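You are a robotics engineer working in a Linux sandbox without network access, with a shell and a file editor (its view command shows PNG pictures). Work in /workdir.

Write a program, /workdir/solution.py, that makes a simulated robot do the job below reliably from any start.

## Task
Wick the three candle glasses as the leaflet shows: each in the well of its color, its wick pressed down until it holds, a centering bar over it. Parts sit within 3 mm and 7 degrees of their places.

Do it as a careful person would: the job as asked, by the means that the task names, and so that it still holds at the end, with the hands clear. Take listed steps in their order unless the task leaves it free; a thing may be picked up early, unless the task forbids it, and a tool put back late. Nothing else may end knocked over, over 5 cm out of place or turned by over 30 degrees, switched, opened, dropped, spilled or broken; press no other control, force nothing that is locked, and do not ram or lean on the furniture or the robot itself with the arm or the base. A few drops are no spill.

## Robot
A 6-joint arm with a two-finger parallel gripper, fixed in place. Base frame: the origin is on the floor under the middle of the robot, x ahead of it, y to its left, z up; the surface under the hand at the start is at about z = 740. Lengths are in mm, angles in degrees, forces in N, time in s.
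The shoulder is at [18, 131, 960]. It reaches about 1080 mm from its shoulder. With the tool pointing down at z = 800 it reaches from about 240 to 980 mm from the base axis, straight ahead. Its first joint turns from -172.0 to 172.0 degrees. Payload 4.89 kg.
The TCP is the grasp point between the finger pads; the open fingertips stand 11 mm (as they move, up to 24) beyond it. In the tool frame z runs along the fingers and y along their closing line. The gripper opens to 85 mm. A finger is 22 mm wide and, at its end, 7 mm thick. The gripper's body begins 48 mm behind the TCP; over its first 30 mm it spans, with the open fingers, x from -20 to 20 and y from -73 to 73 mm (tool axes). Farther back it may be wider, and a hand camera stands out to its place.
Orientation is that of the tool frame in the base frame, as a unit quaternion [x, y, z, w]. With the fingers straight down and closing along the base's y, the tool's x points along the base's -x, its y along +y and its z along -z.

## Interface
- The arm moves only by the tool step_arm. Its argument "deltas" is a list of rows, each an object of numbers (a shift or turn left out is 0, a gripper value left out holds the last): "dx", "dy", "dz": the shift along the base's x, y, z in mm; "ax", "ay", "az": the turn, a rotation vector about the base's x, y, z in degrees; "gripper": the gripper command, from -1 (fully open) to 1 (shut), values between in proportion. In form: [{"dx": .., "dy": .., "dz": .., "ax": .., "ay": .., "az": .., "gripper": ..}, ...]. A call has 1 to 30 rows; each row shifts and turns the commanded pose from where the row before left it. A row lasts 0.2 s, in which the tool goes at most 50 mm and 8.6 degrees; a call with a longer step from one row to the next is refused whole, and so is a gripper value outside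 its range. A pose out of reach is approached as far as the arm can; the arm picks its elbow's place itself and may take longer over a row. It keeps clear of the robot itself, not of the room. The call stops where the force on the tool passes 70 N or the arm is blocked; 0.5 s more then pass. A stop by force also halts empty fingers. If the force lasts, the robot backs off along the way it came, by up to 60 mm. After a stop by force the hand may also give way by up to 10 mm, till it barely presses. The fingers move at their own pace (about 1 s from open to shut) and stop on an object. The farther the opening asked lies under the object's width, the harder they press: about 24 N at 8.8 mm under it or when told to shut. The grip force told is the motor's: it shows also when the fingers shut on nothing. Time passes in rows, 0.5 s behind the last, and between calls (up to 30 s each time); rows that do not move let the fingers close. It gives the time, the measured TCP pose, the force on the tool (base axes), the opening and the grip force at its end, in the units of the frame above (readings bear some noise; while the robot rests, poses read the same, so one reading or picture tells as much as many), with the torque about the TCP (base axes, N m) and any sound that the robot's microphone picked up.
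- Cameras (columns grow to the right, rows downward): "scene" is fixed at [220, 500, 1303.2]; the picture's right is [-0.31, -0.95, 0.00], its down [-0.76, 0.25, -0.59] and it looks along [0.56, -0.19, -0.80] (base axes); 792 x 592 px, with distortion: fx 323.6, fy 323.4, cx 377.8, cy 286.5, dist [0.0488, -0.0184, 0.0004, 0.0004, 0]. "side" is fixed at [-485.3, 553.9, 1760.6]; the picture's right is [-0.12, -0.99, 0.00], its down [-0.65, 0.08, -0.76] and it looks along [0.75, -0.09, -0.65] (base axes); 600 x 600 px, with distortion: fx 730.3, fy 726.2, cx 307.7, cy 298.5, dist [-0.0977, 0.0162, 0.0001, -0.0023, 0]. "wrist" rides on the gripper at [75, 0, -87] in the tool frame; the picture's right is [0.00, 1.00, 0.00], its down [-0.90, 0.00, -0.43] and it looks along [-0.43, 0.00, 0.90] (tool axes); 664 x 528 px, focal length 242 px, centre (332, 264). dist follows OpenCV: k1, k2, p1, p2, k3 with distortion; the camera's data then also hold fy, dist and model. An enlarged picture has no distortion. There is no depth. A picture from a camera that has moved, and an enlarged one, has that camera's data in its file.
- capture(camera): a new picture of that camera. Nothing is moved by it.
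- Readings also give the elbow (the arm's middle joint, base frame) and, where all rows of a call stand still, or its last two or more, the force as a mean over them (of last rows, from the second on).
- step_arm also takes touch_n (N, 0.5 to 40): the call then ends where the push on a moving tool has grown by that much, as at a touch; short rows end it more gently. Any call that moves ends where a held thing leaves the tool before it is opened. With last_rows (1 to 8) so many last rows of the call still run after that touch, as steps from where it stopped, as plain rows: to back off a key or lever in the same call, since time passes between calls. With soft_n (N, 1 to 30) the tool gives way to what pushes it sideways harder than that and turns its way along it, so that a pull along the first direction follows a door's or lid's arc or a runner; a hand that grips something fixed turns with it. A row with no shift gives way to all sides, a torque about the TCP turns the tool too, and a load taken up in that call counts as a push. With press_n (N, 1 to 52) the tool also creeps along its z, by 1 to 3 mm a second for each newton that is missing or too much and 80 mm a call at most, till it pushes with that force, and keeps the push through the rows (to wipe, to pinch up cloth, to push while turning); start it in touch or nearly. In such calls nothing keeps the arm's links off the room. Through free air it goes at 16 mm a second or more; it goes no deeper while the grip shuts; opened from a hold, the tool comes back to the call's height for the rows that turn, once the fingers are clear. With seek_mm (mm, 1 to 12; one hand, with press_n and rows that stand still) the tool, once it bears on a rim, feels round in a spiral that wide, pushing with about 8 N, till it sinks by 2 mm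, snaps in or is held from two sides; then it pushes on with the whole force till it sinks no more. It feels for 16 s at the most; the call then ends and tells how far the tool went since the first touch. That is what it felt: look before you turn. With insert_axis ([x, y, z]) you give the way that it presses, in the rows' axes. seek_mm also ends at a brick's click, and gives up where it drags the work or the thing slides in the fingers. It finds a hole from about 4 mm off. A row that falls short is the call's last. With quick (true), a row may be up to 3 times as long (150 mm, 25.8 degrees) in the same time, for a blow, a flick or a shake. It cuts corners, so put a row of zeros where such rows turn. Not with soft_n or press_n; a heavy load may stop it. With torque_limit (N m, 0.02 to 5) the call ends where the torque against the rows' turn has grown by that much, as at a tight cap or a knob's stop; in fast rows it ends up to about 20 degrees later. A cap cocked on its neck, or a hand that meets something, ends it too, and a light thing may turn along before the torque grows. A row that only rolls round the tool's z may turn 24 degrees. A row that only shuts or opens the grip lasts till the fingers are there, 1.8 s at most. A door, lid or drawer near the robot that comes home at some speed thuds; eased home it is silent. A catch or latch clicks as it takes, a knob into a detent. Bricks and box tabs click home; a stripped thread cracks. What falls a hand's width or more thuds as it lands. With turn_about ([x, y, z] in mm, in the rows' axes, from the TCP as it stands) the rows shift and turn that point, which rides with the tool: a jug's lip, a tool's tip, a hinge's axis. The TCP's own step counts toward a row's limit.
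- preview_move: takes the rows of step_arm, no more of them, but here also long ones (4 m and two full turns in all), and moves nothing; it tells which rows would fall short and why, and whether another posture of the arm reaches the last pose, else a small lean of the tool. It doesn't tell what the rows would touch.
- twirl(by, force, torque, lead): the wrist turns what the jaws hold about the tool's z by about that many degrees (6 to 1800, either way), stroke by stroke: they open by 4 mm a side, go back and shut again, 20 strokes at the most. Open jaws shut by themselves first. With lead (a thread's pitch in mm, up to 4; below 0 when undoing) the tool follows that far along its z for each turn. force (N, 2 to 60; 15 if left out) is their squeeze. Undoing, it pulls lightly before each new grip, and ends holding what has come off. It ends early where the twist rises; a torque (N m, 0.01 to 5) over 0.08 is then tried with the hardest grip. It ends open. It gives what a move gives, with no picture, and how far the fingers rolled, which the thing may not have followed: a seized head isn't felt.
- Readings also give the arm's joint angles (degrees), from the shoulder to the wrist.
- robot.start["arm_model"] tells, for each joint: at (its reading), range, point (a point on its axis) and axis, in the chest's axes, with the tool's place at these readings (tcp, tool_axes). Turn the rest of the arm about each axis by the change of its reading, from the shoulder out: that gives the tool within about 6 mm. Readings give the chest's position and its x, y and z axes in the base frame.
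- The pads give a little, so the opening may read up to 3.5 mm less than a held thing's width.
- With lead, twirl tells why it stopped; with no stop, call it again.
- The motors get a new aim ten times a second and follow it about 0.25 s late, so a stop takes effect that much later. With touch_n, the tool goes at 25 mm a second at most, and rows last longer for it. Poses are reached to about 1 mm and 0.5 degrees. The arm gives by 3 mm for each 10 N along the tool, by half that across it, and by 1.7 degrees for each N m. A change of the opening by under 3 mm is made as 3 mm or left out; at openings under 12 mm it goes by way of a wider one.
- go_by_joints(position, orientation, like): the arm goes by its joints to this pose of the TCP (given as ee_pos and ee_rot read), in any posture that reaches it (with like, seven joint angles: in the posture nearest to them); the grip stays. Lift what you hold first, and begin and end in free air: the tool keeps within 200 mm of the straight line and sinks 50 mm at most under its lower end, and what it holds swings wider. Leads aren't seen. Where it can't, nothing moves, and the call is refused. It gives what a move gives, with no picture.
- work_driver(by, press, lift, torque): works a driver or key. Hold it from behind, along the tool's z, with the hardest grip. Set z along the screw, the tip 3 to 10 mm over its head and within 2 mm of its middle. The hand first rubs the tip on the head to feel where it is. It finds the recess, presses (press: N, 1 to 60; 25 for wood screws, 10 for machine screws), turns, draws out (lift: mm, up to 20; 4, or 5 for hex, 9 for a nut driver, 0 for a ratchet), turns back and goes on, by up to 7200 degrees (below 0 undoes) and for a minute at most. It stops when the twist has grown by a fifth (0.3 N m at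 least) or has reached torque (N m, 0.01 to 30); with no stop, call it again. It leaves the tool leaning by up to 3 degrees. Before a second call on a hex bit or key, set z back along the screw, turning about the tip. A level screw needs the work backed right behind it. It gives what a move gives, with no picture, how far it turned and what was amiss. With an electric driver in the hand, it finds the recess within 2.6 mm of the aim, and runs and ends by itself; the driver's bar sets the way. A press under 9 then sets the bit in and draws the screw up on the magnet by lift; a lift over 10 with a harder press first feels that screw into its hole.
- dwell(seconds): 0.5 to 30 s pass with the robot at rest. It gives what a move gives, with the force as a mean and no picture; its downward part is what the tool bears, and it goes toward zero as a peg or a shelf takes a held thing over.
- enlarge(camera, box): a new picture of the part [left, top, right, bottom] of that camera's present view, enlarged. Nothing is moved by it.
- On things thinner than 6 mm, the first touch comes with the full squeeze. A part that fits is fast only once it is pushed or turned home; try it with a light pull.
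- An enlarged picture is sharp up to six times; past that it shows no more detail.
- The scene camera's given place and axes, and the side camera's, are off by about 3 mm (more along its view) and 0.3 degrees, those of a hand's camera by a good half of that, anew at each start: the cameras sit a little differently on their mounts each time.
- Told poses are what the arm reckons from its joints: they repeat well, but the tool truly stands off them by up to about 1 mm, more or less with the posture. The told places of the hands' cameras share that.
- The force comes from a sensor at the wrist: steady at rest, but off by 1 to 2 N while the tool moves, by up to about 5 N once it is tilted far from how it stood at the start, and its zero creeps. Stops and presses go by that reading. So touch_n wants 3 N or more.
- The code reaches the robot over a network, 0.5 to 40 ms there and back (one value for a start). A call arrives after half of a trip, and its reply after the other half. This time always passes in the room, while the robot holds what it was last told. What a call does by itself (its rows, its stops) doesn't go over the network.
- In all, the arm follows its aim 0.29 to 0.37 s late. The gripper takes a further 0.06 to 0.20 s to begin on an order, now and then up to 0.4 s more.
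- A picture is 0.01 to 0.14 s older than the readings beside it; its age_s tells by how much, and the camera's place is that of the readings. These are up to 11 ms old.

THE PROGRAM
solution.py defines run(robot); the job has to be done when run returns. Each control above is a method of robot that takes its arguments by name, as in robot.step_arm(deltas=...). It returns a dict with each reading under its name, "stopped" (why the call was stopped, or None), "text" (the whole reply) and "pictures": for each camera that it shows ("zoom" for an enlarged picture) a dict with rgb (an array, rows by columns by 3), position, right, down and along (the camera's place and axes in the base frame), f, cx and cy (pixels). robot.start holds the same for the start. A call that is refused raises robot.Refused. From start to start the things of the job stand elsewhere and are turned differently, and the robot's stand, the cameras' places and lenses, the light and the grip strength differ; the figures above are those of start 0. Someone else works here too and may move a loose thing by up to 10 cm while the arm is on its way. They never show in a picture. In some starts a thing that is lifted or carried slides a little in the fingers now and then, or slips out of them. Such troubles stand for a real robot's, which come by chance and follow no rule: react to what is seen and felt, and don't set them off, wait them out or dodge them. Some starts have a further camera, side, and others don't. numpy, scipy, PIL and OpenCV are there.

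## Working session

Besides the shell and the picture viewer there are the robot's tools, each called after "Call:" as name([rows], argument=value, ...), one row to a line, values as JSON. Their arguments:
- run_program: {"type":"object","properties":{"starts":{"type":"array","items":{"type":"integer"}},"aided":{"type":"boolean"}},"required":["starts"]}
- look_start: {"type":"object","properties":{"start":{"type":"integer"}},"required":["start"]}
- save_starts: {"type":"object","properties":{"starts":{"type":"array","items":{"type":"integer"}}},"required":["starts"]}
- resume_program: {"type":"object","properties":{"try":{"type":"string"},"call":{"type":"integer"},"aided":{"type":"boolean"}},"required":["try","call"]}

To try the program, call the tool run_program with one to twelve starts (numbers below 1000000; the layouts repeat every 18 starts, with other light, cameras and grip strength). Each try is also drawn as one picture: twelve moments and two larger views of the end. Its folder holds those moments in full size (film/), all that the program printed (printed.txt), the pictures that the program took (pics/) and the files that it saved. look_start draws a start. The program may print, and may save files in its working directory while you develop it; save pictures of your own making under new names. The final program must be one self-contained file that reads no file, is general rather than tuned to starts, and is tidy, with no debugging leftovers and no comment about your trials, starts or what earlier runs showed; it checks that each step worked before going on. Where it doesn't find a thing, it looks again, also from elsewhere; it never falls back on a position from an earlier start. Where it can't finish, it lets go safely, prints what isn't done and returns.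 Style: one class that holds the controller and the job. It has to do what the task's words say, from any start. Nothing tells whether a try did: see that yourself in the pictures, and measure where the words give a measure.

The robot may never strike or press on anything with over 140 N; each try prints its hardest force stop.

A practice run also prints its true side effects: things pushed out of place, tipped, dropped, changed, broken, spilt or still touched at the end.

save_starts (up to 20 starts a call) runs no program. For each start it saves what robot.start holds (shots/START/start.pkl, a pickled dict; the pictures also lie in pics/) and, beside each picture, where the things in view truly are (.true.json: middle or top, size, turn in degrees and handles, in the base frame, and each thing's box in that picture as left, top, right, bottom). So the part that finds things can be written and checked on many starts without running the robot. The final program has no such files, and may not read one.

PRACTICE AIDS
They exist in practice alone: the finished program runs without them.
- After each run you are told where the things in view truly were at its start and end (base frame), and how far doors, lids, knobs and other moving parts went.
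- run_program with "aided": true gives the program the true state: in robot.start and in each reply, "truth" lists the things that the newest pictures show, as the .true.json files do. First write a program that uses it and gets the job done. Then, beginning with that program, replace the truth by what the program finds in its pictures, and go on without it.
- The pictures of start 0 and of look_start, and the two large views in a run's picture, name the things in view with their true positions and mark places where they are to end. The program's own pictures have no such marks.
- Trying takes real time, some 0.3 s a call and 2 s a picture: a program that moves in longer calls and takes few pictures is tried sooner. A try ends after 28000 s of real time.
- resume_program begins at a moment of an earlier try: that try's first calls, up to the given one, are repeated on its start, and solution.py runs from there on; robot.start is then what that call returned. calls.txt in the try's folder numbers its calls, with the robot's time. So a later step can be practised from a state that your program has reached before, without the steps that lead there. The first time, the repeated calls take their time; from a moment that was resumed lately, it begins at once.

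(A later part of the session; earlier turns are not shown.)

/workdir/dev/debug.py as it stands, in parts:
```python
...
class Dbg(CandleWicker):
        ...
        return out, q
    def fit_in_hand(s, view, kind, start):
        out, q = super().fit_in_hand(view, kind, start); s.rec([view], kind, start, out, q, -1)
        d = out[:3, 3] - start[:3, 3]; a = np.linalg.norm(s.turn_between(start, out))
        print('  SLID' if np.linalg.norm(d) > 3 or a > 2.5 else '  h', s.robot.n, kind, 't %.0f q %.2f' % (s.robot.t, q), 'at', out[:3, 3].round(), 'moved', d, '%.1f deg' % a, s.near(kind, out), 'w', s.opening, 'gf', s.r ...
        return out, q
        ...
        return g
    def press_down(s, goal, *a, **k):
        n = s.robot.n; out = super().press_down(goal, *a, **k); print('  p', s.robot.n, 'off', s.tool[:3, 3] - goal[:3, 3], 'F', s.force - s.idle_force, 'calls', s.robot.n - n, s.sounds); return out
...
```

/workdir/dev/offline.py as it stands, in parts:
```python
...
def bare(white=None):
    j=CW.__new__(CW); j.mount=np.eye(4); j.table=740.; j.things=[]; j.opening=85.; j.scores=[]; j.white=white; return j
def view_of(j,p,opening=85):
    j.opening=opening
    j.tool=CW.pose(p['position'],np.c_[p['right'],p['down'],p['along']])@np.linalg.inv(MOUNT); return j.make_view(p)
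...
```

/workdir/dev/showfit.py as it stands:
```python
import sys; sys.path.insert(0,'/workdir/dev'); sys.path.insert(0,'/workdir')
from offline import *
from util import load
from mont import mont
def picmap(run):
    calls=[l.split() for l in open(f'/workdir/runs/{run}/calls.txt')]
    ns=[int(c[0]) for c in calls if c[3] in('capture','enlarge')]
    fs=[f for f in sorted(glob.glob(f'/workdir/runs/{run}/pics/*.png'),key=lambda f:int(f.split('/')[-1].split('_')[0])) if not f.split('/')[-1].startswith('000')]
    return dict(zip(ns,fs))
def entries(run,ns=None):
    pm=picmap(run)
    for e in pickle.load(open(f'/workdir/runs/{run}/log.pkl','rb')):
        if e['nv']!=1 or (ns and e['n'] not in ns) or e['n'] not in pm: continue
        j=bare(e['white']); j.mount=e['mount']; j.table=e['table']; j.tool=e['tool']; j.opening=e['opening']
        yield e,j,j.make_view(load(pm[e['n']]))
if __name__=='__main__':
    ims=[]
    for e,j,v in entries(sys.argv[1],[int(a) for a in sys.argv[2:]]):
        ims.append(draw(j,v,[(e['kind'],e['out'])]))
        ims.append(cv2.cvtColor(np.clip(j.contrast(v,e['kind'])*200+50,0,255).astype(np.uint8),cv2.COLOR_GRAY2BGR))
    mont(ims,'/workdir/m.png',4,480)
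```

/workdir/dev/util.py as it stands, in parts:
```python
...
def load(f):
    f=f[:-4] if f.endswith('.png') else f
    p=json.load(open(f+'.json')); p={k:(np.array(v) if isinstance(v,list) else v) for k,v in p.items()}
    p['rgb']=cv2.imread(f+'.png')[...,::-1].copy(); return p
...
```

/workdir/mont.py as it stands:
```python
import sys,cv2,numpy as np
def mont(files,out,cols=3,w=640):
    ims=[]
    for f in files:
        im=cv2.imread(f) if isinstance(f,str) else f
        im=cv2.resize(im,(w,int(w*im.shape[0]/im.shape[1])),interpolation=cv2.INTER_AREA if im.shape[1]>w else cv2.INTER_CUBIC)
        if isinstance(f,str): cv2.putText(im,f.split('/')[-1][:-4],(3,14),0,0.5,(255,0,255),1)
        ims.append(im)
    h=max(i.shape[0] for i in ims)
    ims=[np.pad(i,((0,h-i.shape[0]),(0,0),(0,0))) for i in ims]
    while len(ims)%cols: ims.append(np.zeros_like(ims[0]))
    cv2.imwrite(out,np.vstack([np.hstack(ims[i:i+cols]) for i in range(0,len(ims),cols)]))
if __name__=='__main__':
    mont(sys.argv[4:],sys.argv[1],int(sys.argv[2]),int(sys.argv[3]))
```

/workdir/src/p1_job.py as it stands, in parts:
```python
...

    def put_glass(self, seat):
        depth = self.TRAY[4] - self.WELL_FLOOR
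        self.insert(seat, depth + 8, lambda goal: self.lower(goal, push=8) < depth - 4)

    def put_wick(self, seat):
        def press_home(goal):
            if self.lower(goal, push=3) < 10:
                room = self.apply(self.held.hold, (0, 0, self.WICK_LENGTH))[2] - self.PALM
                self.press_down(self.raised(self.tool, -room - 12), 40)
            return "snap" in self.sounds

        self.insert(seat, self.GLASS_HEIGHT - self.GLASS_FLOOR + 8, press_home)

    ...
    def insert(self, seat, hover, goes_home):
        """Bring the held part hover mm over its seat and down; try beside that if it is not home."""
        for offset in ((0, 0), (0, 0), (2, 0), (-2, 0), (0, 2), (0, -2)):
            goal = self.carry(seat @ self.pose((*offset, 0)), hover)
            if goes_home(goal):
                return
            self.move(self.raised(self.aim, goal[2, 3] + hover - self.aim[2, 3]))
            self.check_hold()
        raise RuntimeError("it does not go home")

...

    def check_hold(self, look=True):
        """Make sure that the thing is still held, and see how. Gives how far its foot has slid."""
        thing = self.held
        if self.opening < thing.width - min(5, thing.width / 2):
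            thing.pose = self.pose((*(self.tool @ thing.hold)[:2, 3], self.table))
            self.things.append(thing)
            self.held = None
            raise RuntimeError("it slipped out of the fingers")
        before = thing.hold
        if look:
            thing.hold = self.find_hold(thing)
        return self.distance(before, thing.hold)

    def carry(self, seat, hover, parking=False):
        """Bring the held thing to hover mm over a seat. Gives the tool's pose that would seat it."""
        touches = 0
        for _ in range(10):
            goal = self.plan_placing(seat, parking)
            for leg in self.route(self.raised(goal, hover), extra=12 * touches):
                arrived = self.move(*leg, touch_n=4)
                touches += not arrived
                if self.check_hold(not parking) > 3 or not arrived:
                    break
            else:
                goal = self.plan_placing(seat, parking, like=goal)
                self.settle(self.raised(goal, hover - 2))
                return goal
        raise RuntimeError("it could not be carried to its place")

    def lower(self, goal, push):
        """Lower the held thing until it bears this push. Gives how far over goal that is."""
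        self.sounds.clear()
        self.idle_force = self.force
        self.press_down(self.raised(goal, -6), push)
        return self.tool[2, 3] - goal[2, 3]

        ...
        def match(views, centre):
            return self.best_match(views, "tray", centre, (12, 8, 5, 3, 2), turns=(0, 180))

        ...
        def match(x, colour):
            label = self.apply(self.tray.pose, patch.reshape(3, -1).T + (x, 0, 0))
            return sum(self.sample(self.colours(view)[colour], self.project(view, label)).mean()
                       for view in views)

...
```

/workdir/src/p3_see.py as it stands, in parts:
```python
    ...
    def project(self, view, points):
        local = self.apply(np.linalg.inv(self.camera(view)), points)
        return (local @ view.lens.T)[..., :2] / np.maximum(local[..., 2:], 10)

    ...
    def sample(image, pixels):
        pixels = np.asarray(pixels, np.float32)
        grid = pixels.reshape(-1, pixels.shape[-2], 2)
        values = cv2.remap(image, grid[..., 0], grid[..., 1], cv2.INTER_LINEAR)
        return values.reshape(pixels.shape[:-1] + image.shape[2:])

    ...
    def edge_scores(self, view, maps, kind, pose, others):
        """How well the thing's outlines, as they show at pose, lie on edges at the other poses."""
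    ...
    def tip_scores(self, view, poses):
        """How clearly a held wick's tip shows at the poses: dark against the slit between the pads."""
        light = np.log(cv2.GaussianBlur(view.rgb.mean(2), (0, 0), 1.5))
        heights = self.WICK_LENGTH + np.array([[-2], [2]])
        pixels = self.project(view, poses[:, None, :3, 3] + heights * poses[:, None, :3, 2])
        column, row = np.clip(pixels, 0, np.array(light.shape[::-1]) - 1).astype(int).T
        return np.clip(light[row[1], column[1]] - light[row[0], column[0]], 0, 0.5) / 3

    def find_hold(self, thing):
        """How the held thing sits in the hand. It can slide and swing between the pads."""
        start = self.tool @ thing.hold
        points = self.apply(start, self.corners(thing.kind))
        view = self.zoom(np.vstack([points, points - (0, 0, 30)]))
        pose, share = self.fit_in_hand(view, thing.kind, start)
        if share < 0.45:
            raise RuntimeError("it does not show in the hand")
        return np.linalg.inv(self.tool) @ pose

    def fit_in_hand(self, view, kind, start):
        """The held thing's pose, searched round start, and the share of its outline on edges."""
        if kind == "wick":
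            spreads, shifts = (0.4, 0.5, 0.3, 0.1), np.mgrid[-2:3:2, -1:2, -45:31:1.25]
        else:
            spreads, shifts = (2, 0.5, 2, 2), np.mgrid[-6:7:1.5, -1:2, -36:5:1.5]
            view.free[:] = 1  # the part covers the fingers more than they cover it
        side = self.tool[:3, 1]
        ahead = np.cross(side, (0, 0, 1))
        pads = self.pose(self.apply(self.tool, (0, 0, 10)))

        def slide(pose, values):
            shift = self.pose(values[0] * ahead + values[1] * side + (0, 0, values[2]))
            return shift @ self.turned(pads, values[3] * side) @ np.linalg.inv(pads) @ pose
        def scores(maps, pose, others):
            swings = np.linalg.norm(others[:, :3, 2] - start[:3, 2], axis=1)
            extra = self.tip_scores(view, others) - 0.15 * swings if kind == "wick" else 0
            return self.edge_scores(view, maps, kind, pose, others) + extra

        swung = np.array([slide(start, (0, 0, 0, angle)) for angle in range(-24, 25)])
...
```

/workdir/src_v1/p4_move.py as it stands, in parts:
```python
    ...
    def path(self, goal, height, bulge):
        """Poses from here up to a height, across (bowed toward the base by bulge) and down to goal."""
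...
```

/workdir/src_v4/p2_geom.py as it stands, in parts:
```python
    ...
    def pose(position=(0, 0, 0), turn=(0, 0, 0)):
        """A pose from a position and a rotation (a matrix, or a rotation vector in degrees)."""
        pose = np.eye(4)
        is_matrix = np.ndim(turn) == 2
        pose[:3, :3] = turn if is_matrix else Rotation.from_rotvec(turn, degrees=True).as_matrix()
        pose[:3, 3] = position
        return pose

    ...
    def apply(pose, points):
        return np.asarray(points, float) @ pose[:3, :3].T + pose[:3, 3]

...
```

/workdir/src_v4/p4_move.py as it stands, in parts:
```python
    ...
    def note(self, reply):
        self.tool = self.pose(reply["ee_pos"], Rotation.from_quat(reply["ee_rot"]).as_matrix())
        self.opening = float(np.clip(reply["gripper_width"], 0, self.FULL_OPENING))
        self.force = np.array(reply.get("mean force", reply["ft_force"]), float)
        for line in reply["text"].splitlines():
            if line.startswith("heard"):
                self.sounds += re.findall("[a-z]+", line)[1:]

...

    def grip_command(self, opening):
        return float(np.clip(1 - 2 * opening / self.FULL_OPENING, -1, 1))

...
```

View /workdir/m.png

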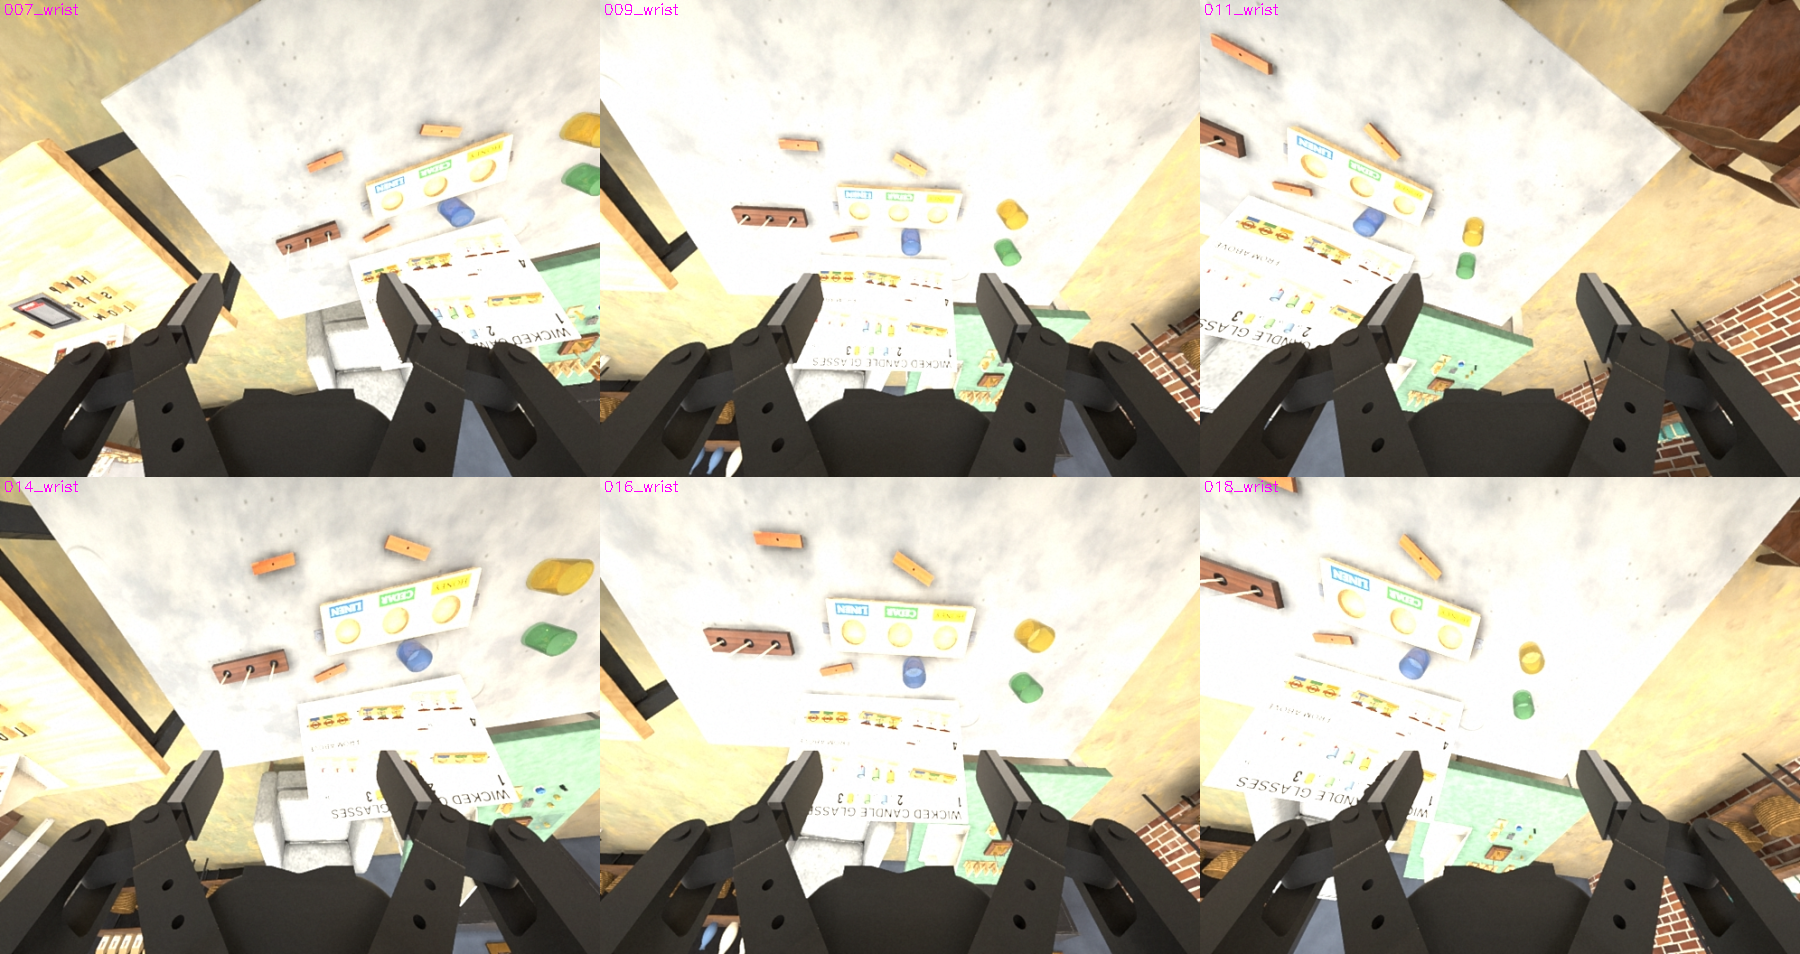

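```bash
cd /workdir && python3 - <<'EOF'
import glob,re,numpy as np
V={'glass':[],'bar':[]}
for f in sorted(glob.glob('runs/0[123]*/log.txt')):
    if int(f[5:8])<14: continue
    kind=None
    for l in open(f):
        m=re.match(r'\s+(h|SLID) \d+ (\w+)',l)
        if m: kind=m.group(2)
        m=re.match(r'\s+p (\d+) off \[(.*?)\] F \[(.*?)\]',l)
        if m and kind:
            k='glass' if kind in('yellow','green','blue') else kind
            if k in V: V[k].append((round(float(m.group(2).split()[2])-6,1),f[5:-8],m.group(1),m.group(3).split()[2]))
for k,v in V.items():
    v.sort(); a=np.array([x[0] for x in v]); print(k,len(a),np.percentile(a,[0,5,50,90,95])); print(v[-10:])
EOF
```

```text
glass 133 [-3.2  -2.4   4.7   7.58  9.3 ]
[(8.3, '021_start100', '142', '8.1'), (8.3, '031_start350', '99', '10.4'), (8.9, '016_start13', '265', '5.2'), (9.9, '021_start110', '157', '8.6'), (10.0, '016_start13', '178', '8.6'), (16.3, '016_start13', '207', '9.3'), (17.2, '016_start13', '223', '8.'), (17.3, '016_start13', '166', '10.7'), (18.0, '016_start13', '193', '8.4'), (18.9, '016_start13', '154', '9.3')]
bar 162 [-4.4   -3.295 -0.7    0.19   0.69 ]
[(0.5, '019_start2', '659', '6.4'), (0.7, '019_start14', '338', '7.4'), (0.8, '020_start5', '386', '4.9'), (1.0, '020_start16', '389', '3.9'), (1.2, '031_start262', '474', '4.'), (2.2, '019_start9', '389', '8.'), (2.3, '020_start13', '422', '5.6'), (2.5, '031_start350', '512', '5.5'), (2.7, '031_start350', '491', '7.2'), (2.7, '031_start350', '500', '7.5')]
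```

```bash
cd /workdir && for r in 021_start100 021_start110 031_start350 031_start345 031_start243; do echo $r; grep -B3 -A2 "^  p " runs/$r/log.txt | grep -v "^--" | head -18 | grep "^  [p.]\|^    T\|^  f" | cut -c1-150; done
```

```text
021_start100
  . 45 ['stopped in row 12: the force on the tool changed by as much as was ask'] [481.0, 763.8, 804.3] 54.4 [0.8, 1.3, 0.1]
  p 48 off [ 0.4  0.9 13.8] F [-0.2 -0.9  8.1] calls 4 []
    T 52 yellow glass [481.0, 764.0, 781.0] tilt 0 yaw 121.0
  f 52 yellow 4 q 0.73 [481.4 763.7 748.1] moved [ 0.2  0.8 -0.5] est-true [ 0.4 -0.3  0.1] tilt 0 yaw 121.0
  . 87 ['stopped in row 17: the force on the tool changed by as much as was ask'] [551.4, 693.0, 796.9] 54.4 [0.0, 0.3, 1.1]
  p 90 off [-0.   0.4  6.4] F [-0.8 -1.1  8.7] calls 4 []
    T 94 green glass [551.0, 693.0, 781.0] tilt 0 yaw 164.0
  f 94 green 4 q 0.76 [552.  692.8 748.1] moved [-0.1  0.5 -0.5] est-true [ 1.  -0.2  0.1] tilt 0 yaw 164.0
  . 139 ['stopped in row 12: the force on the tool changed by as much as was ask'] [623.1, 622.4, 804.8] 53.6 [0.0, 0.4, 0.3]
  p 142 off [-0.1  0.7 14.3] F [-1.6 -1.1  8.1] calls 4 []
    T 146 blue glass [622.0, 622.0, 781.0] tilt 0 yaw -91.0
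  f 146 blue 4 q 0.71 [623.  623.1 747.4] moved [ 0.1  1.2 -1.2] est-true [ 1.   1.1 -0.6] tilt 0 yaw -91.0
021_start110
  . 50 ['stopped in row 4: the force on the tool changed by as much as was aske'] [553.4, 622.9, 803.2] 54.0 [-0.4, 0.4, 0.8]
  p 53 off [-0.1  0.3 13.8] F [-1.8 -0.3  9.7] calls 5 []
    T 57 yellow glass [552.0, 622.0, 781.0] tilt 0 yaw 114.0
  f 57 yellow 4 q 0.78 [552.5 623.2 746.5] moved [-0.3  0.7 -0.1] est-true [ 0.5  1.2 -1.5] tilt 0 yaw 114.0
  . 98 ['stopped in row 10: the force on the tool changed by as much as was ask'] [616.7, 546.7, 832.6] 53.6 [-0.1, 0.7, -1.2]
  p 103 off [-0.5  0.2 13.1] F [-1.3  0.1  8.3] calls 6 []
    T 107 green glass [622.0, 551.0, 781.0] tilt 0 yaw -86.0
  f 107 green 4 q 0.78 [623.4 551.8 746.6] moved [-0.5 -0.3 -0.1] est-true [ 1.4  0.8 -1.4] tilt 0 yaw -86.0
  . 153 ['stopped in row 6: the force on the tool changed by as much as was aske'] [695.3, 481.2, 806.9] 54.0 [-1.0, -0.2, -0.2]
  p 157 off [-1.3 -0.2 15.9] F [-4.7 -0.2  8.6] calls 5 []
    T 161 blue glass [693.0, 481.0, 781.0] tilt 0 yaw 39.0
  f 161 blue 4 q 0.65 [694.8 481.6 745. ] moved [-0.1 -0.2 -1.6] est-true [ 1.8  0.6 -3. ] tilt 0 yaw 39.0
031_start350
  . 47 ['stopped in row 10: the force on the tool changed by as much as was ask'] [480.6, 551.8, 795.2] 53.7 [-0.2, -0.3, 0.1]
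  p 50 off [0.3 0.2 5.5] F [-1.2 -1.8  9.9] calls 5 []
    T 54 yellow glass [481.0, 552.0, 781.0] tilt 0 yaw -36.0
  f 54 yellow 4 q 0.67 [481.1 552.  746.5] moved [ 0.2 -0.  -0.5] est-true [ 0.1  0.  -1.5] tilt 0 yaw -36.0
  . 96 ['stopped in row 3: the force on the tool changed by as much as was aske'] [550.8, 480.5, 802.9] 54.3 [-0.4, 0.1, 0.3]
  p 99 off [-0.  -0.2 14.3] F [-1.2  0.5 10.4] calls 5 []
    T 103 green glass [552.0, 481.0, 781.0] tilt 0 yaw 19.0
  f 103 green 4 q 0.71 [551.4 480.9 747. ] moved [ 0.1 -0.1 -0.1] est-true [-0.6 -0.1 -1. ] tilt 0 yaw 19.0
  . 142 ['stopped in row 11: the force on the tool changed by as much as was ask'] [621.7, 410.0, 803.1] 54.3 [0.0, 0.0, 0.1]
  p 146 off [ 1.9  0.7 12.1] F [2.2 1.7 9.6] calls 5 []
    T 150 blue glass [618.0, 410.0, 785.0] tilt 10 yaw -103.0
  f 150 blue 4 q 0.34 [620.5 410.1 752.6] moved [-1.1  0.2  5.6] est-true [2.5 0.1 0.6] tilt 10 yaw -103.0
031_start345
  . 47 ['stopped in row 10: the force on the tool changed by as much as was ask'] [445.4, 516.5, 796.1] 54.0 [0.2, 0.1, 0.3]
  p 49 off [-0.3  0.3  5.4] F [-0.8 -0.8  8.1] calls 4 []
    T 53 yellow glass [445.0, 516.0, 781.0] tilt 0 yaw 128.0
  f 53 yellow 4 q 0.76 [445.1 516.4 747.5] moved [-0.4 -0.4 -0.3] est-true [ 0.1  0.4 -0.5] tilt 0 yaw 128.0
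  . 80 ['stopped in row 10: the force on the tool changed by as much as was ask'] [516.2, 446.2, 795.7] 54.0 [-0.2, -0.2, 0.2]
  p 83 off [0.4 0.4 5.7] F [-1.5 -1.4 10.3] calls 5 []
    T 87 green glass [516.0, 446.0, 781.0] tilt 0 yaw 104.0
  f 87 green 4 q 0.73 [515.9 446.1 747.5] moved [-0.3  0.1 -0.3] est-true [-0.1  0.1 -0.5] tilt 0 yaw 104.0
  . 133 ['stopped in row 10: the force on the tool changed by as much as was ask'] [586.7, 375.2, 796.5] 53.5 [-0.1, 0.1, 0.4]
  p 136 off [0.2 0.3 6.1] F [-1.9 -0.5 10.5] calls 5 []
    T 140 blue glass [587.0, 375.0, 781.0] tilt 0 yaw -14.0
  f 140 blue 4 q 0.54 [587.3 376.1 746.2] moved [ 0.5  0.8 -1.6] est-true [ 0.3  1.1 -1.8] tilt 0 yaw -14.0
031_start243
  . 61 ['stopped in row 11: the force on the tool changed by as much as was ask'] [515.8, 516.1, 804.3] 54.5 [0.7, 0.7, -0.3]
  p 69 off [0.5 0.4 5.9] F [-2.1 -1.9  8.5] calls 9 []
    T 73 yellow glass [516.0, 517.0, 781.0] tilt 0 yaw -143.0
  f 73 yellow 4 q 0.71 [516.5 517.3 747.4] moved [ 0.2  0.4 -0.5] est-true [ 0.5  0.3 -0.6] tilt 0 yaw -143.0
  . 116 ['stopped in row 5: the force on the tool changed by as much as was aske'] [587.5, 446.1, 803.9] 54.5 [0.3, 0.4, -0.4]
  p 119 off [ 0.9 -0.2 12.8] F [-2.  -1.9  9.6] calls 5 []
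    T 123 green glass [587.0, 446.0, 781.0] tilt 0 yaw -8.0
  f 123 green 4 q 0.65 [587.5 446.3 747.5] moved [ 0.5 -0.  -0.4] est-true [ 0.5  0.3 -0.5] tilt 0 yaw -8.0
  . 153 ['stopped in row 4: the force on the tool changed by as much as was aske'] [658.4, 374.8, 803.3] 53.9 [0.2, 0.4, 0.0]
  p 156 off [ 0.5 -0.  13.1] F [-1.5  0.5  8.9] calls 5 []
    T 160 blue glass [657.0, 375.0, 781.0] tilt 0 yaw -28.0
  f 160 blue 4 q 0.57 [658.5 376.  745.9] moved [ 0.8  0.4 -2. ] est-true [ 1.5  1.  -2.1] tilt 0 yaw -28.0
```

```bash
cd /workdir && sed -n '142,150p' runs/031_start350/calls.txt; cat > solution.py <<'EOF'
def run(robot):
    print(robot.start['ee_pos'], robot.start['ft_force'], robot.start['torque'])
    r = robot.step_arm(deltas=[{"dz": 0.0}] * 3, press_n=8, seek_mm=2, insert_axis=[0, 0, -1])
    print(r['text'][:900])
    r = robot.step_arm(deltas=[{"dz": 0.0}] * 3)
    print(r['ee_pos'], r['ft_force'], r['time_s'])
EOF
```

```text
142 253.9 s step_arm
143 255.1 s step_arm
144 256.4 s step_arm
145 257.6 s step_arm
146 258.8 s step_arm
147 260.1 s step_arm
148 261.7 s step_arm
149 263.1 s step_arm
150 263.2 s enlarge
```

Call:
resume_program(try="031_start350", call=146, aided=true)

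```text
start 350: the program ran to its end; ended at 262 s after 2 calls; force stops 0; side effects: votive blue is still touched; picture: runs/032_start350/film.png
truly, at the start (base frame, mm): yellow candle glass middle [405.0, 483.0, 773.0], turned -23.0 degrees; green candle glass middle [411.0, 658.0, 773.0], turned 51.0 degrees; blue candle glass middle [315.0, 339.0, 773.0], turned -84.0 degrees; centering bar middle [505.0, 381.0, 747.0], turned 18.0 degrees; centering bar middle [954.0, 351.0, 747.0], turned -157.0 degrees; centering bar middle [688.0, 345.0, 747.0], turned -167.0 degrees; candle wick middle [734.0, 278.0, 801.0], turned -31.0 degrees; candle wick middle [786.0, 247.0, 801.0], turned -31.0 degrees; candle wick middle [837.0, 216.0, 801.0], turned -31.0 degrees
truly, at the end (base frame, mm): yellow candle glass middle [481.0, 552.0, 781.0], turned -36.0 degrees; green candle glass middle [552.0, 481.0, 781.0], turned 19.0 degrees; blue candle glass middle [623.0, 410.0, 782.0], turned -103.0 degrees; centering bar middle [505.0, 381.0, 747.0], turned 18.0 degrees; centering bar middle [954.0, 351.0, 747.0], turned -157.0 degrees; centering bar middle [688.0, 345.0, 747.0], turned -167.0 degrees; candle wick middle [734.0, 278.0, 801.0], turned -31.0 degrees; candle wick middle [786.0, 247.0, 801.0], turned -31.0 degrees; candle wick middle [837.0, 216.0, 801.0], turned -31.0 degrees; wicking leaflet middle [780.0, 590.0, 873.0], turned -45.0 degrees; wick stand middle [786.0, 247.0, 749.0], turned -31.0 degrees
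[623.4, 410.4, 801.6] [2.5, 1.9, 8.5] [-0.13, 0.02, -0.03]
time_s: 261.0
ee_pos: [621.8, 409.7, 795.8]
ee_rot: [-0.091, 0.996, 0.007, 0.014]
ft_force: [0.6, -0.1, 0.6]
mean force: [0.31, -0.03, 5.07]
torque: [-0.01, -0.05, -0.01]
gripper_width: 54.3
grip_force: 36.3
joint angles: [24.9, 40.0, 0.0, 89.8, 131.6, 89.8, 14.5]
elbow: [305.0, 121.1, 1285.0]
joints allow a turn about the tool's z of: [160.0, -190.0]
the tool went since the first touch: [-1.4, -0.7, -5.8]
chest position: [-0.0, 0.0, 959.9]
chest axes: [[1.0, 0.0, 0.0], [0.0, 1.0, 0.0], [0.0, 0.0, 1.0]]
stopped in row 3: it sank and bears again, or is held from two sides; the commanded pose is now the measured one
[621.8, 409.7, 795.8] [0.0, -0.2, 0.0] 262.2
```

```bash
cd /workdir && python3 - <<'EOF'
p='/workdir/src/p1_job.py'
s=open(p).read()
old=s[s.index('    def put_glass(self, seat):'):s.index('    def put_wick(self, seat):')]
new='''    def put_glass(self, seat):
        def sink_home(goal):
            if self.lower(goal, push=6) > 3:
                self.feel_down(push=8)
            return self.tool[2, 3] - goal[2, 3] < 3.5

        self.insert(seat, self.TRAY[4] - self.WELL_FLOOR + 8, sink_home)

'''
s=s.replace(old,new)
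open(p,'w').write(s)
p='/workdir/src/p4_move.py'
s=open(p).read()
s=s.replace('''    def grip_command(self, opening):''','''    def feel_down(self, push):
        """Feel round for the hole on whose rim the held thing bears, and press it in."""
        self.note(self.robot.step_arm(deltas=[{"dz": 0.0}] * 3, press_n=push, seek_mm=2,
                                      insert_axis=[0, 0, -1]))
        self.aim = self.tool.copy()

    def grip_command(self, opening):''')
open(p,'w').write(s)
EOF
./mk.sh; cat dev/showhand.py; cat dev/t_hold.py; rm -f m.png; python3 dev/showhand.py 031_start350:403,419 031_start345:154,210 031_start105:226 021_start110:184
```

```text
import sys; sys.path.insert(0,'/workdir/dev')
from showfit import *
ims=[]
for a in sys.argv[1:]:
    run,ns=a.split(':')
    for e,j,v in entries(run,[int(x) for x in ns.split(',')]):
        im=np.clip(v.rgb-4,0,255).astype(np.uint8)[...,::-1].copy(); raw=im.copy()
        for P,c in ((e['start'],(0,255,0)),(e['out'],(0,0,255))):
            for l in j.outlines(v,e['kind'],P,True): cv2.polylines(im,[(j.project(v,j.apply(P,l))*16).round().astype(np.int32)],True,c,1,cv2.LINE_AA,4)
        w=e['kind']=='wick'
        ims+= [raw[:, 182:482],im[:,182:482]] if w else [raw,im]
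mont(ims,'/workdir/m.png',8 if w else 4,220 if w else 440)
import sys,os; os.environ['OMP_NUM_THREADS']='1'; os.environ['OPENBLAS_NUM_THREADS']='1'
sys.path.insert(0,'/workdir/dev')
from showfit import *
from collections import defaultdict
from multiprocessing import Pool
cv2.setNumThreads(1)
what=sys.argv[1]; every=int(sys.argv[2]); pat=sys.argv[3] if len(sys.argv)>3 else '01[346]_*'
H={'wick':55.5,'bar':7}.get(what,33)
def one(run):
    R=[]
    L=[e for e in pickle.load(open(f'/workdir/runs/{run}/log.pkl','rb')) if e['dof']==-1 and (e['kind']==what or what=='glass' and e['kind'] in CW.HUES)]
    last=[e['n'] for e,f in zip(L,L[1:]+[None]) if f is None or f['n']-e['n']>8]
    ns=[e['n'] for i,e in enumerate(L) if i%every==0 or e['n'] in last]
    if not ns: return R
    for e,j,v in entries(run,ns):
        if e['dof']!=-1: continue
        k=e['kind']
        T=[t for t in e['truth'] if t['name']=={'wick':'candle wick','bar':'centering bar'}.get(k,k+' candle glass')]
        if not T: continue
        t=min(T,key=lambda t:np.linalg.norm(j.apply(e['start'],(0,0,H))-t['centre']))
        if t['tilt']>(0 if k=='wick' else 1) or np.linalg.norm(j.apply(e['start'],(0,0,H))-t['centre'])>8: continue
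        true=j.pose(np.array(t['centre'])-(0,0,H+0.7),(0,0,j.heading(e['start'][:,0])))
        loc=np.linalg.inv(j.tool)@true; loc[1,3]-=j.apply(loc,(0,0,H))[1]; true=j.tool@loc
        for dz,sw in eval(os.environ.get('P','(0,0),(6,0),(12,0),(8,-7)')):
            if k=='bar' and dz>6: continue
            P=j.pose((0,0,dz))@j.tool@j.pose(turn=(0,sw,0))@np.linalg.inv(j.tool)@true
            Q,q=j.fit_in_hand(v,k,P); R.append(((dz,sw),run,e['n'],(q,np.linalg.norm((Q-true)[:2,3]),abs((Q-true)[2,3]),j.tilt(Q))))
    return R
runs=sorted(os.path.basename(d) for d in glob.glob('/workdir/runs/'+pat) if os.path.exists(d+'/log.pkl'))
with Pool(2) as p: R=sum(p.map(one,runs,1),[])
D=defaultdict(list)
for k,run,n,x in R: D[k].append((run,n,x))
for k in D:
    a=np.array([x for *_,x in D[k]]); bad=[(r[:3]+r[9:],n) for r,n,x in D[k] if x[1]>3 or x[2]>4 or x[3]>3 or x[0]<.45]
    print(k,len(a),'qmin %.2f'%a[:,0].min(),'med',np.median(a,0),'max',a.max(0)[1:],'bad',len(bad),bad[:5])
```

View /workdir/m.png

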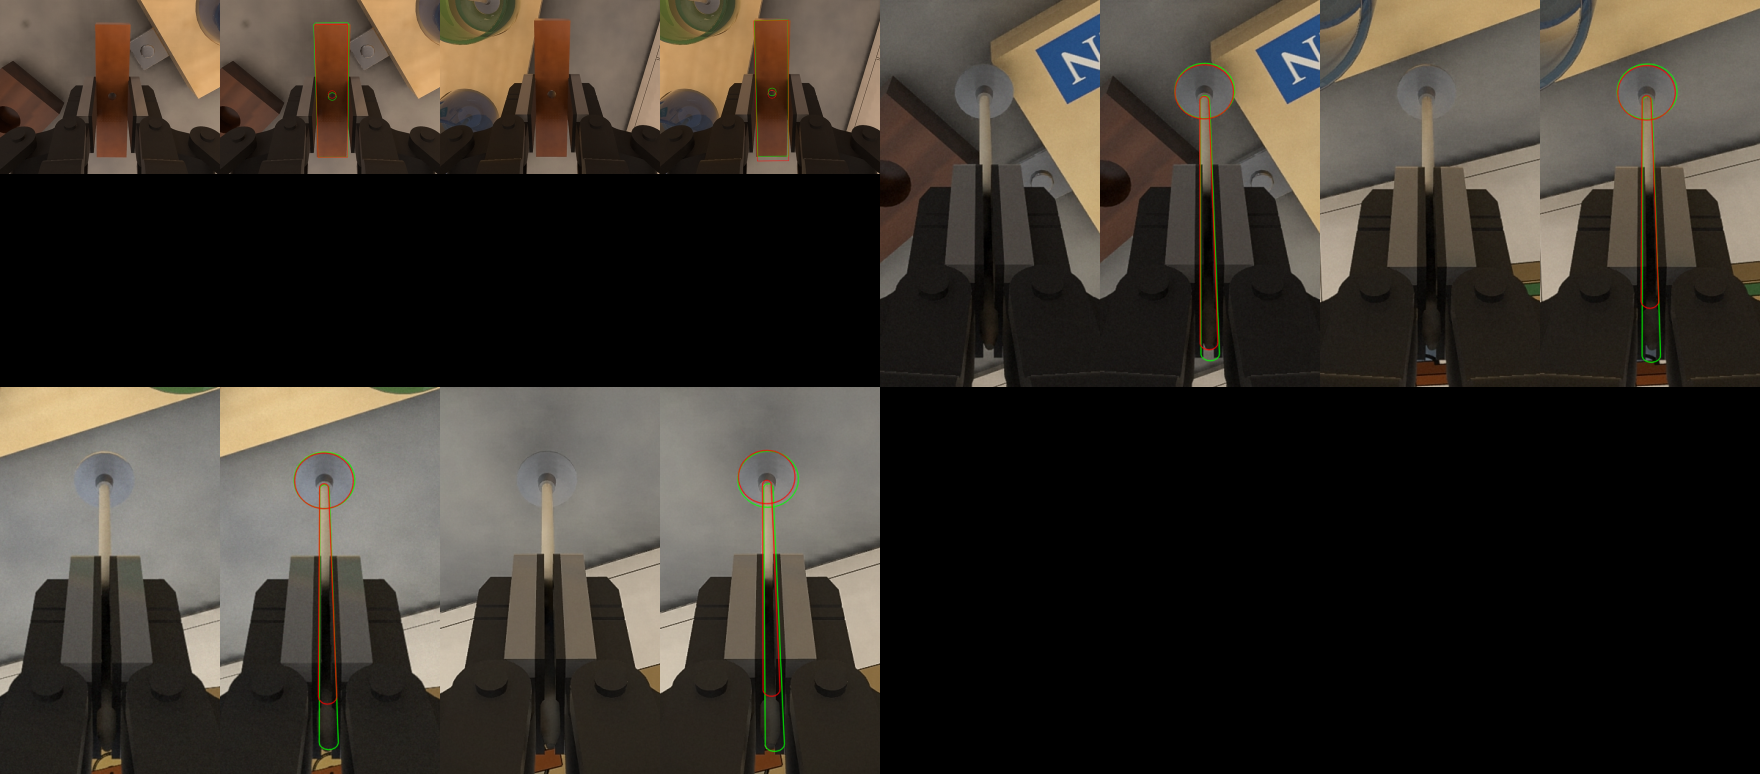

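```bash
cd /workdir && for k in wick bar; do grep "SLID [0-9]* $k" runs/01[346]_*/log.txt runs/019_*/log.txt runs/02[01]_*/log.txt runs/03*/log.txt | sed 's#runs/##; s#/log.txt:  SLID##; s/ t [0-9]* / /; s/at \[[^]]*\] //; s/yaw.*//; s/start//' | cut -c1-120; done | head -90
```

```text
013_1 144 wick sc 0.33 moved [-0.7 -0.4  3.6] 1.2 deg est-true [-0.3 -0.8  0. ] tilt 1 
013_1 174 wick sc 0.27 moved [ 1.1  0.4 -3. ] 0.3 deg est-true [ 2.4  0.  -3.5] tilt 0 
013_1 176 wick sc 0.26 moved [-1.9 -0.9  3.4] 1.2 deg est-true [-0.8 -1.4  0. ] tilt 0 
013_2 122 wick sc 0.25 moved [ 1.6  0.8 -4. ] 1.4 deg est-true [ 2.7  0.5 -5.2] tilt 0 
013_2 124 wick sc 0.26 moved [-2.  -1.4  4.5] 1.6 deg est-true [-0.  -2.1 -0.7] tilt 1 
013_2 148 wick sc 0.27 moved [ 1.7 -0.3 -2.3] 8.3 deg est-true [-5.8 -2.9 -4.4] tilt 0 
013_2 188 wick sc 0.26 moved [-1.3 -0.8 -1.6] 5.1 deg est-true [-3.4 -1.5 -3.3] tilt 0 
013_4 146 wick sc 0.29 moved [-3.7 -1.2 -8.1] 3.2 deg est-true [-6.  -1.8 21.1] tilt 0 
013_4 166 wick sc 0.35 moved [-0.4 -0.3 -1. ] 2.8 deg est-true [-1.6 -0.9 -1.3] tilt 0 
013_8 107 wick sc 0.33 moved [-3.  -0.6  1.1] 0.9 deg est-true [ 0.6 -0.9 -0.3] tilt 0 
013_8 110 wick sc 0.29 moved [ 1.2  1.2 -3.8] 1.9 deg est-true [ 3.   2.2 -4.1] tilt 1 
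013_8 112 wick sc 0.31 moved [-1.9 -1.7  4.5] 2.4 deg est-true [-0.1 -0.8  1. ] tilt 3 
013_8 144 wick sc 0.30 moved [ 2.2  1.1 -6.7] 1.8 deg est-true [ 0.3  0.1 -6.7] tilt 0 
013_8 146 wick sc 0.31 moved [-1.5 -1.3  5.6] 1.4 deg est-true [-1.9 -2.2 -1.8] tilt 2 
013_8 172 wick sc 0.23 moved [ 1.4  0.5 -3. ] 1.4 deg est-true [ 2.7  0.1 -4.3] tilt 1 
013_8 174 wick sc 0.25 moved [-1.2 -0.9  3.3] 2.3 deg est-true [-1.1 -1.5 -0.5] tilt 2 
013_9 118 wick sc 0.22 moved [ 2.5  1.2 -7.3] 7.4 deg est-true [-2.6 -2.3 -9.7] tilt 0 
013_9 120 wick sc 0.28 moved [-0.8 -0.5  4. ] 0.7 deg est-true [-4.1 -4.2 -5.3] tilt 7 
013_9 172 wick sc 0.23 moved [ 2.9  0.8 -7.2] 7.8 deg est-true [-2.6 -2.3 -9.8] tilt 0 
013_9 174 wick sc 0.29 moved [-1.  -0.5  3.5] 0.5 deg est-true [-4.7 -3.2 -5.1] tilt 8 
013_9 225 wick sc 0.23 moved [ 2.9  0.7 -6.1] 6.2 deg est-true [-2.5 -1.7 -8.7] tilt 0 
014_11 108 wick q 0.80 moved [-3.3 -2.8 -8.2] 3.0 deg est-true [-1.1 -1.  21.3] tilt 0 
014_11 111 wick q 0.93 moved [ 22.1  23.  -19.2] 21.0 deg est-true [-0.8 -1.9 -3.3] tilt 18 
014_11 178 wick q 0.90 moved [ 0.3 -0.4  4.8] 0.0 deg est-true [-0.9 -1.5  5.5] tilt 0 
014_12 109 wick q 0.80 moved [-4.1 -1.1 -6.4] 3.0 deg est-true [-2.6 -0.7 21.8] tilt 0 
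014_12 113 wick q 0.90 moved [ 25.4  18.5 -19. ] 21.0 deg est-true [-1.8 -2.3 -2.1] tilt 17 
014_13 118 wick q 0.94 moved [-4.1 -1.1  3. ] 3.0 deg est-true [ 0.8 -0.2  1.7] tilt 0 
014_17 117 wick q 0.93 moved [-4.1 -1.4  3.4] 3.0 deg est-true [ 2.2 -0.4  1.6] tilt 0 
014_17 173 wick q 0.97 moved [-4.  -1.5  6.1] 3.0 deg est-true [ 1.  -0.7  3.9] tilt 0 
014_17 175 wick q 0.84 moved [ 3.9  0.8 -8.4] 3.0 deg est-true [ 1.8 -0.6 -3.6] tilt 2 
014_8 114 wick q 0.94 moved [-4.3 -0.3  3.5] 3.0 deg est-true [ 1.6 -0.3  3. ] tilt 0 
014_8 117 wick q 0.95 moved [ 3.2  2.5 -8. ] 3.0 deg est-true [ 1.8  1.2 -5.7] tilt 3 
014_8 119 wick q 0.97 moved [-3.3 -3.1 10.5] 3.0 deg est-true [0.5 0.7 5.1] tilt 0 
016_11 191 wick q 0.89 moved [ 0.9  0.2 -2.9] 0.7 deg est-true [ 1.9  1.8 -2.7] tilt 1 
019_9 220 wick q 0.82 moved [ 3.1  0.  -7.2] 4.3 deg est-true [-0.7 -0.2 -7.7] tilt 0 
021_110 184 wick q 0.68 moved [  4.    1.6 -12.3] 1.9 deg est-true [  1.9   1.1 -13.4] tilt 0 
021_110 198 wick q 0.78 moved [-0.3 -0.3  3.4] 1.0 deg est-true [-1.  -0.3 -7.4] tilt 2 
021_110 242 wick q 0.96 moved [-1.  -0.5 27. ] 1.0 deg est-true [-3.1 -2.3 -4.7] tilt 6 
021_110 292 wick q 0.76 moved [  3.9   3.3 -12.6] 8.0 deg est-true [ -6.5  -4.8 -14.2] tilt 6 
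021_110 296 wick q 0.82 moved [-1.  -0.5  6.1] 0.8 deg est-true [-8.9 -8.4 -5.7] tilt 14 
021_110 319 wick q 0.87 moved [-0.2  0.1  3.4] 1.0 deg est-true [-10.   -8.7  -3.3] tilt 15 
031_105 226 wick q 0.74 moved [ 2.4  1.1 -6. ] 3.2 deg est-true [-1.1  0.1 -6.6] tilt 0 
031_345 154 wick q 0.89 moved [ 1.7  0.3 -3.3] 0.3 deg est-true [-0.2  0.4 -1.8] tilt 0 
031_345 210 wick q 0.78 moved [ 3.3  1.4 -7.3] 4.1 deg est-true [-1.5 -0.  -5.5] tilt 0 
021_106 316 bar q 0.84 moved [-0.2  0.1 -2.2] 2.6 deg est-true [ 0.   0.7 -2.9] tilt 2 
021_110 514 bar q 0.96 moved [ 0.2  0.1 -6.3] 0.5 deg est-true [ 0.5 -0.3 -1.8] tilt 2 
021_111 405 bar q 0.92 moved [ 0.1  0.1 -4.4] 0.1 deg est-true [ 0.7  0.1 -0.9] tilt 0 
031_350 403 bar q 0.69 moved [ 2.   0.4 -4.2] 5.5 deg est-true [ 1.2  0.8 -5.8] tilt 0 
031_350 419 bar q 0.71 moved [ 0.1 -0.1  3.9] 0.6 deg est-true [ 0.2 -0.3 -1.7] tilt 4 
031_350 421 bar q 0.74 moved [-0.9  1.2 -0.4] 5.0 deg est-true [-0.   1.  -2.1] tilt 5 
031_350 425 bar q 0.71 moved [ 0.7 -1.2 -3.8] 4.7 deg est-true [ 0.4 -0.3 -5.3] tilt 6 
```

```bash
cd /workdir && python3 - <<'EOF'
p='/workdir/src/p3_see.py'
s=open(p).read()
s=s.replace('''    def find_hold(self, thing):
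        """How the held thing sits in the hand. It can slide and swing between the pads."""''','''    def find_hold(self, thing, pushed):
        """How the held thing sits in the hand. It can slide between the pads, and swing if pushed."""''')
s=s.replace("self.fit_in_hand(view, thing.kind, start)","self.fit_in_hand(view, thing.kind, start, pushed)")
s=s.replace("def fit_in_hand(self, view, kind, start):","def fit_in_hand(self, view, kind, start, pushed):")
s=s.replace("spreads, shifts = (2, 0.5, 2, 2), np.mgrid","spreads, shifts = (2, 0.5, 2, 2 if pushed else 0.4), np.mgrid")
s=s.replace('''            extra = self.tip_scores(view, others) - 0.15 * swings if kind == "wick" else 0
            return self.edge_scores(view, maps, kind, pose, others) + extra
''','''            doubt = np.minimum((0.15 if pushed else 2) * swings, 0.2)
            tip = self.tip_scores(view, others) if kind == "wick" else 0
            return self.edge_scores(view, maps, kind, pose, others) + tip - doubt
''')
open(p,'w').write(s)
p='/workdir/src/p1_job.py'
s=open(p).read()
s=s.replace("def check_hold(self, look=True):","def check_hold(self, pushed=False, look=True):")
s=s.replace("thing.hold = self.find_hold(thing)","thing.hold = self.find_hold(thing, pushed)")
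s=s.replace("if self.check_hold(not parking) > 3 or not arrived:","if self.check_hold(pushed=not arrived, look=not parking) > 3 or not arrived:")
s=s.replace('''hover - self.aim[2, 3]))
            self.check_hold()''','''hover - self.aim[2, 3]))
            self.check_hold(pushed=True)''')
open(p,'w').write(s)
p='/workdir/dev/debug.py'
s=open(p).read()
s=s.replace("def fit_in_hand(s, view, kind, start):","def fit_in_hand(s, view, kind, start, pushed):").replace("super().fit_in_hand(view, kind, start)","super().fit_in_hand(view, kind, start, pushed)")
s=s.replace("    def press_down(s","    def feel_down(s, push):\n        z = s.tool[:3, 3].copy(); super().feel_down(push); print('  p', s.robot.n, 'felt', s.tool[:3, 3] - z)\n    def press_down(s")
open(p,'w').write(s)
p='/workdir/dev/t_hold.py'
s=open(p).read()
s=s.replace("j.fit_in_hand(v,k,P)","j.fit_in_hand(v,k,P,sw!=0)")
open(p,'w').write(s)
EOF
grep -n "check_hold" src/*.py; time P='(0,0),(6,0),(28,0),(8,-7)' timeout 560 python3 dev/t_hold.py wick 3 '0[23]1_*'
```

```text
src/p1_job.py:69:            self.check_hold(pushed=True)
src/p1_job.py:121:        self.check_hold()
src/p1_job.py:123:    def check_hold(self, pushed=False, look=True):
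src/p1_job.py:144:                if self.check_hold(pushed=not arrived, look=not parking) > 3 or not arrived:
(0, 0) 240 qmin 0.59 med [0.89 0.78 0.55 0.3 ] max [1.8  2.62 0.3 ] bad 0 []
(6, 0) 240 qmin 0.59 med [0.89 1.01 1.35 0.1 ] max [2.32 5.11 0.98] bad 21 [('021100', 162), ('021100', 168), ('021100', 174), ('021100', 212), ('021100', 218)]
(28, 0) 240 qmin 0.57 med [0.9  0.91 1.1  0.11] max [2.31 4.6  1.3 ] bad 3 [('021111', 201), ('031105', 271), ('031109', 305)]
(8, -7) 240 qmin 0.59 med [0.9  0.72 1.23 0.3 ] max [ 5.06 13.56  3.92] bad 10 [('021101', 177), ('021101', 232), ('021102', 217), ('021107', 232), ('021110', 180)]
real	7m52.015s
user	13m12.968s
sys	1m50.355s
```

```bash
cd /workdir && (P='(0,0),(6,0),(5,-7)' timeout 500 python3 dev/t_hold.py bar 5 '031_*'; P='(0,0),(28,0)' timeout 500 python3 dev/t_hold.py glass 6 '031_*') 2>&1 | cut -c1-220
```

```text
(0, 0) 79 qmin 0.67 med [0.94 0.79 0.41 0.16] max [3.65 1.64 0.87] bad 2 [('031204', 324), ('031204', 328)]
(6, 0) 79 qmin 0.64 med [0.94 0.81 0.34 0.17] max [4.81 2.39 0.8 ] bad 2 [('031204', 324), ('031204', 328)]
(5, -7) 79 qmin 0.68 med [0.94 0.83 0.46 0.21] max [4.18 5.12 5.46] bad 4 [('031204', 314), ('031204', 324), ('031204', 328), ('031350', 403)]
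(0, 0) 67 qmin 0.74 med [0.86 0.85 0.42 0.11] max [2.52 1.23 1.11] bad 0 []
(28, 0) 67 qmin 0.74 med [0.86 0.85 0.42 0.11] max [2.54 1.23 1.11] bad 0 []
```

```bash
cd /workdir && cat > dev/t_col.py <<'EOF'
import sys; sys.path.insert(0,'/workdir/dev')
from showfit import *
# hue/strength/light of the true things in wide views
for run in sys.argv[1:]:
    d='/workdir/runs/'+run
    L=pickle.load(open(d+'/log.pkl','rb')); T=[e for e in L if e['truth']][0]
    truth={}
    for e in L[:60]:
        for t in e['truth'] or []: truth.setdefault((t['name'],tuple(np.round(np.array(t['centre'])/20))),t)
    j=bare(L[0]['white']); j.mount=L[-1]['mount']
    R={}
    for f in sorted(glob.glob(d+'/pics/*wrist.png'))[1:8]:
        v=view_of(j,load(f))
        bal=cv2.GaussianBlur(v.rgb,(0,0),.7)/j.white; r,g,b=np.log(bal).transpose(2,0,1); u,w=r-(g+b)/2,.866*(g-b)
        hue,st,li=np.degrees(np.arctan2(w,u)),np.hypot(u,w),bal.mean(2)
        grey=(st<.06)&(v.free>0)&(li>.45); li=li/np.median(li[grey])
        for (n,_),t in truth.items():
            k='bar' if 'bar' in n else 'stand' if 'stand' in n else 'yellow' if 'yellow' in n else None
            if not k or t['centre'][2]>778: continue
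            P=j.pose(t['centre'],(0,0,t['yaw']))
            pts={'bar':[(x,0,7) for x in(-28,-15,15,28)],'stand':[(x,y,9) for x in(-80,-30,30,80) for y in(-15,15)],'yellow':[(0,0,z) for z in(-15,0,15)]}[k]
            px=j.project(v,j.apply(P,pts)); ok=j.sample(v.free,px)>.9
            if ok.any(): R.setdefault(k,[]).extend(np.c_[[j.sample(a.astype(np.float32),px)[ok] for a in(hue,st,li)]].T)
    print(run,j.white)
    for k in R: print('  ',k,'hue/strength/light',*np.percentile(R[k],[10,50,90],axis=0).T)
EOF
python3 dev/t_col.py 031_start345 031_start204 031_start364 031_start109
```

```text
031_start345 [124. 120. 113.]
   bar hue/strength/light [26.28 28.4  32.33] [0.69 0.76 0.9 ] [0.75 0.82 0.89]
   stand hue/strength/light [19.11 21.57 24.61] [0.38 0.46 0.54] [0.52 0.59 0.65]
   yellow hue/strength/light [49.33 51.6  53.02] [0.63 0.9  1.07] [0.66 0.73 0.77]
031_start204 [198. 193. 185.]
   yellow hue/strength/light [49.45 50.34 52.19] [0.91 0.98 1.01] [0.67 0.69 0.73]
   bar hue/strength/light [25.87 28.75 31.66] [0.62 0.73 0.81] [0.75 0.81 0.94]
   stand hue/strength/light [19.85 21.74 23.84] [0.39 0.45 0.52] [0.54 0.58 0.63]
031_start364 [223. 220. 218.]
   yellow hue/strength/light [49.96 52.26 53.38] [0.5  0.81 1.01] [0.66 0.7  0.79]
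   bar hue/strength/light [26.23 29.19 34.3 ] [0.65 0.75 0.89] [0.75 0.81 0.85]
   stand hue/strength/light [17.44 19.12 24.34] [0.35 0.4  0.5 ] [0.54 0.6  0.65]
031_start109 [259. 258. 257.]
   yellow hue/strength/light [49.81 52.17 58.83] [0.58 0.97 1.06] [0.66 0.74 0.85]
   bar hue/strength/light [34.97 39.76 48.42] [0.51 0.6  0.71] [0.73 0.77 0.82]
   stand hue/strength/light [21.63 23.4  26.28] [0.29 0.48 0.55] [0.55 0.62 0.71]
```

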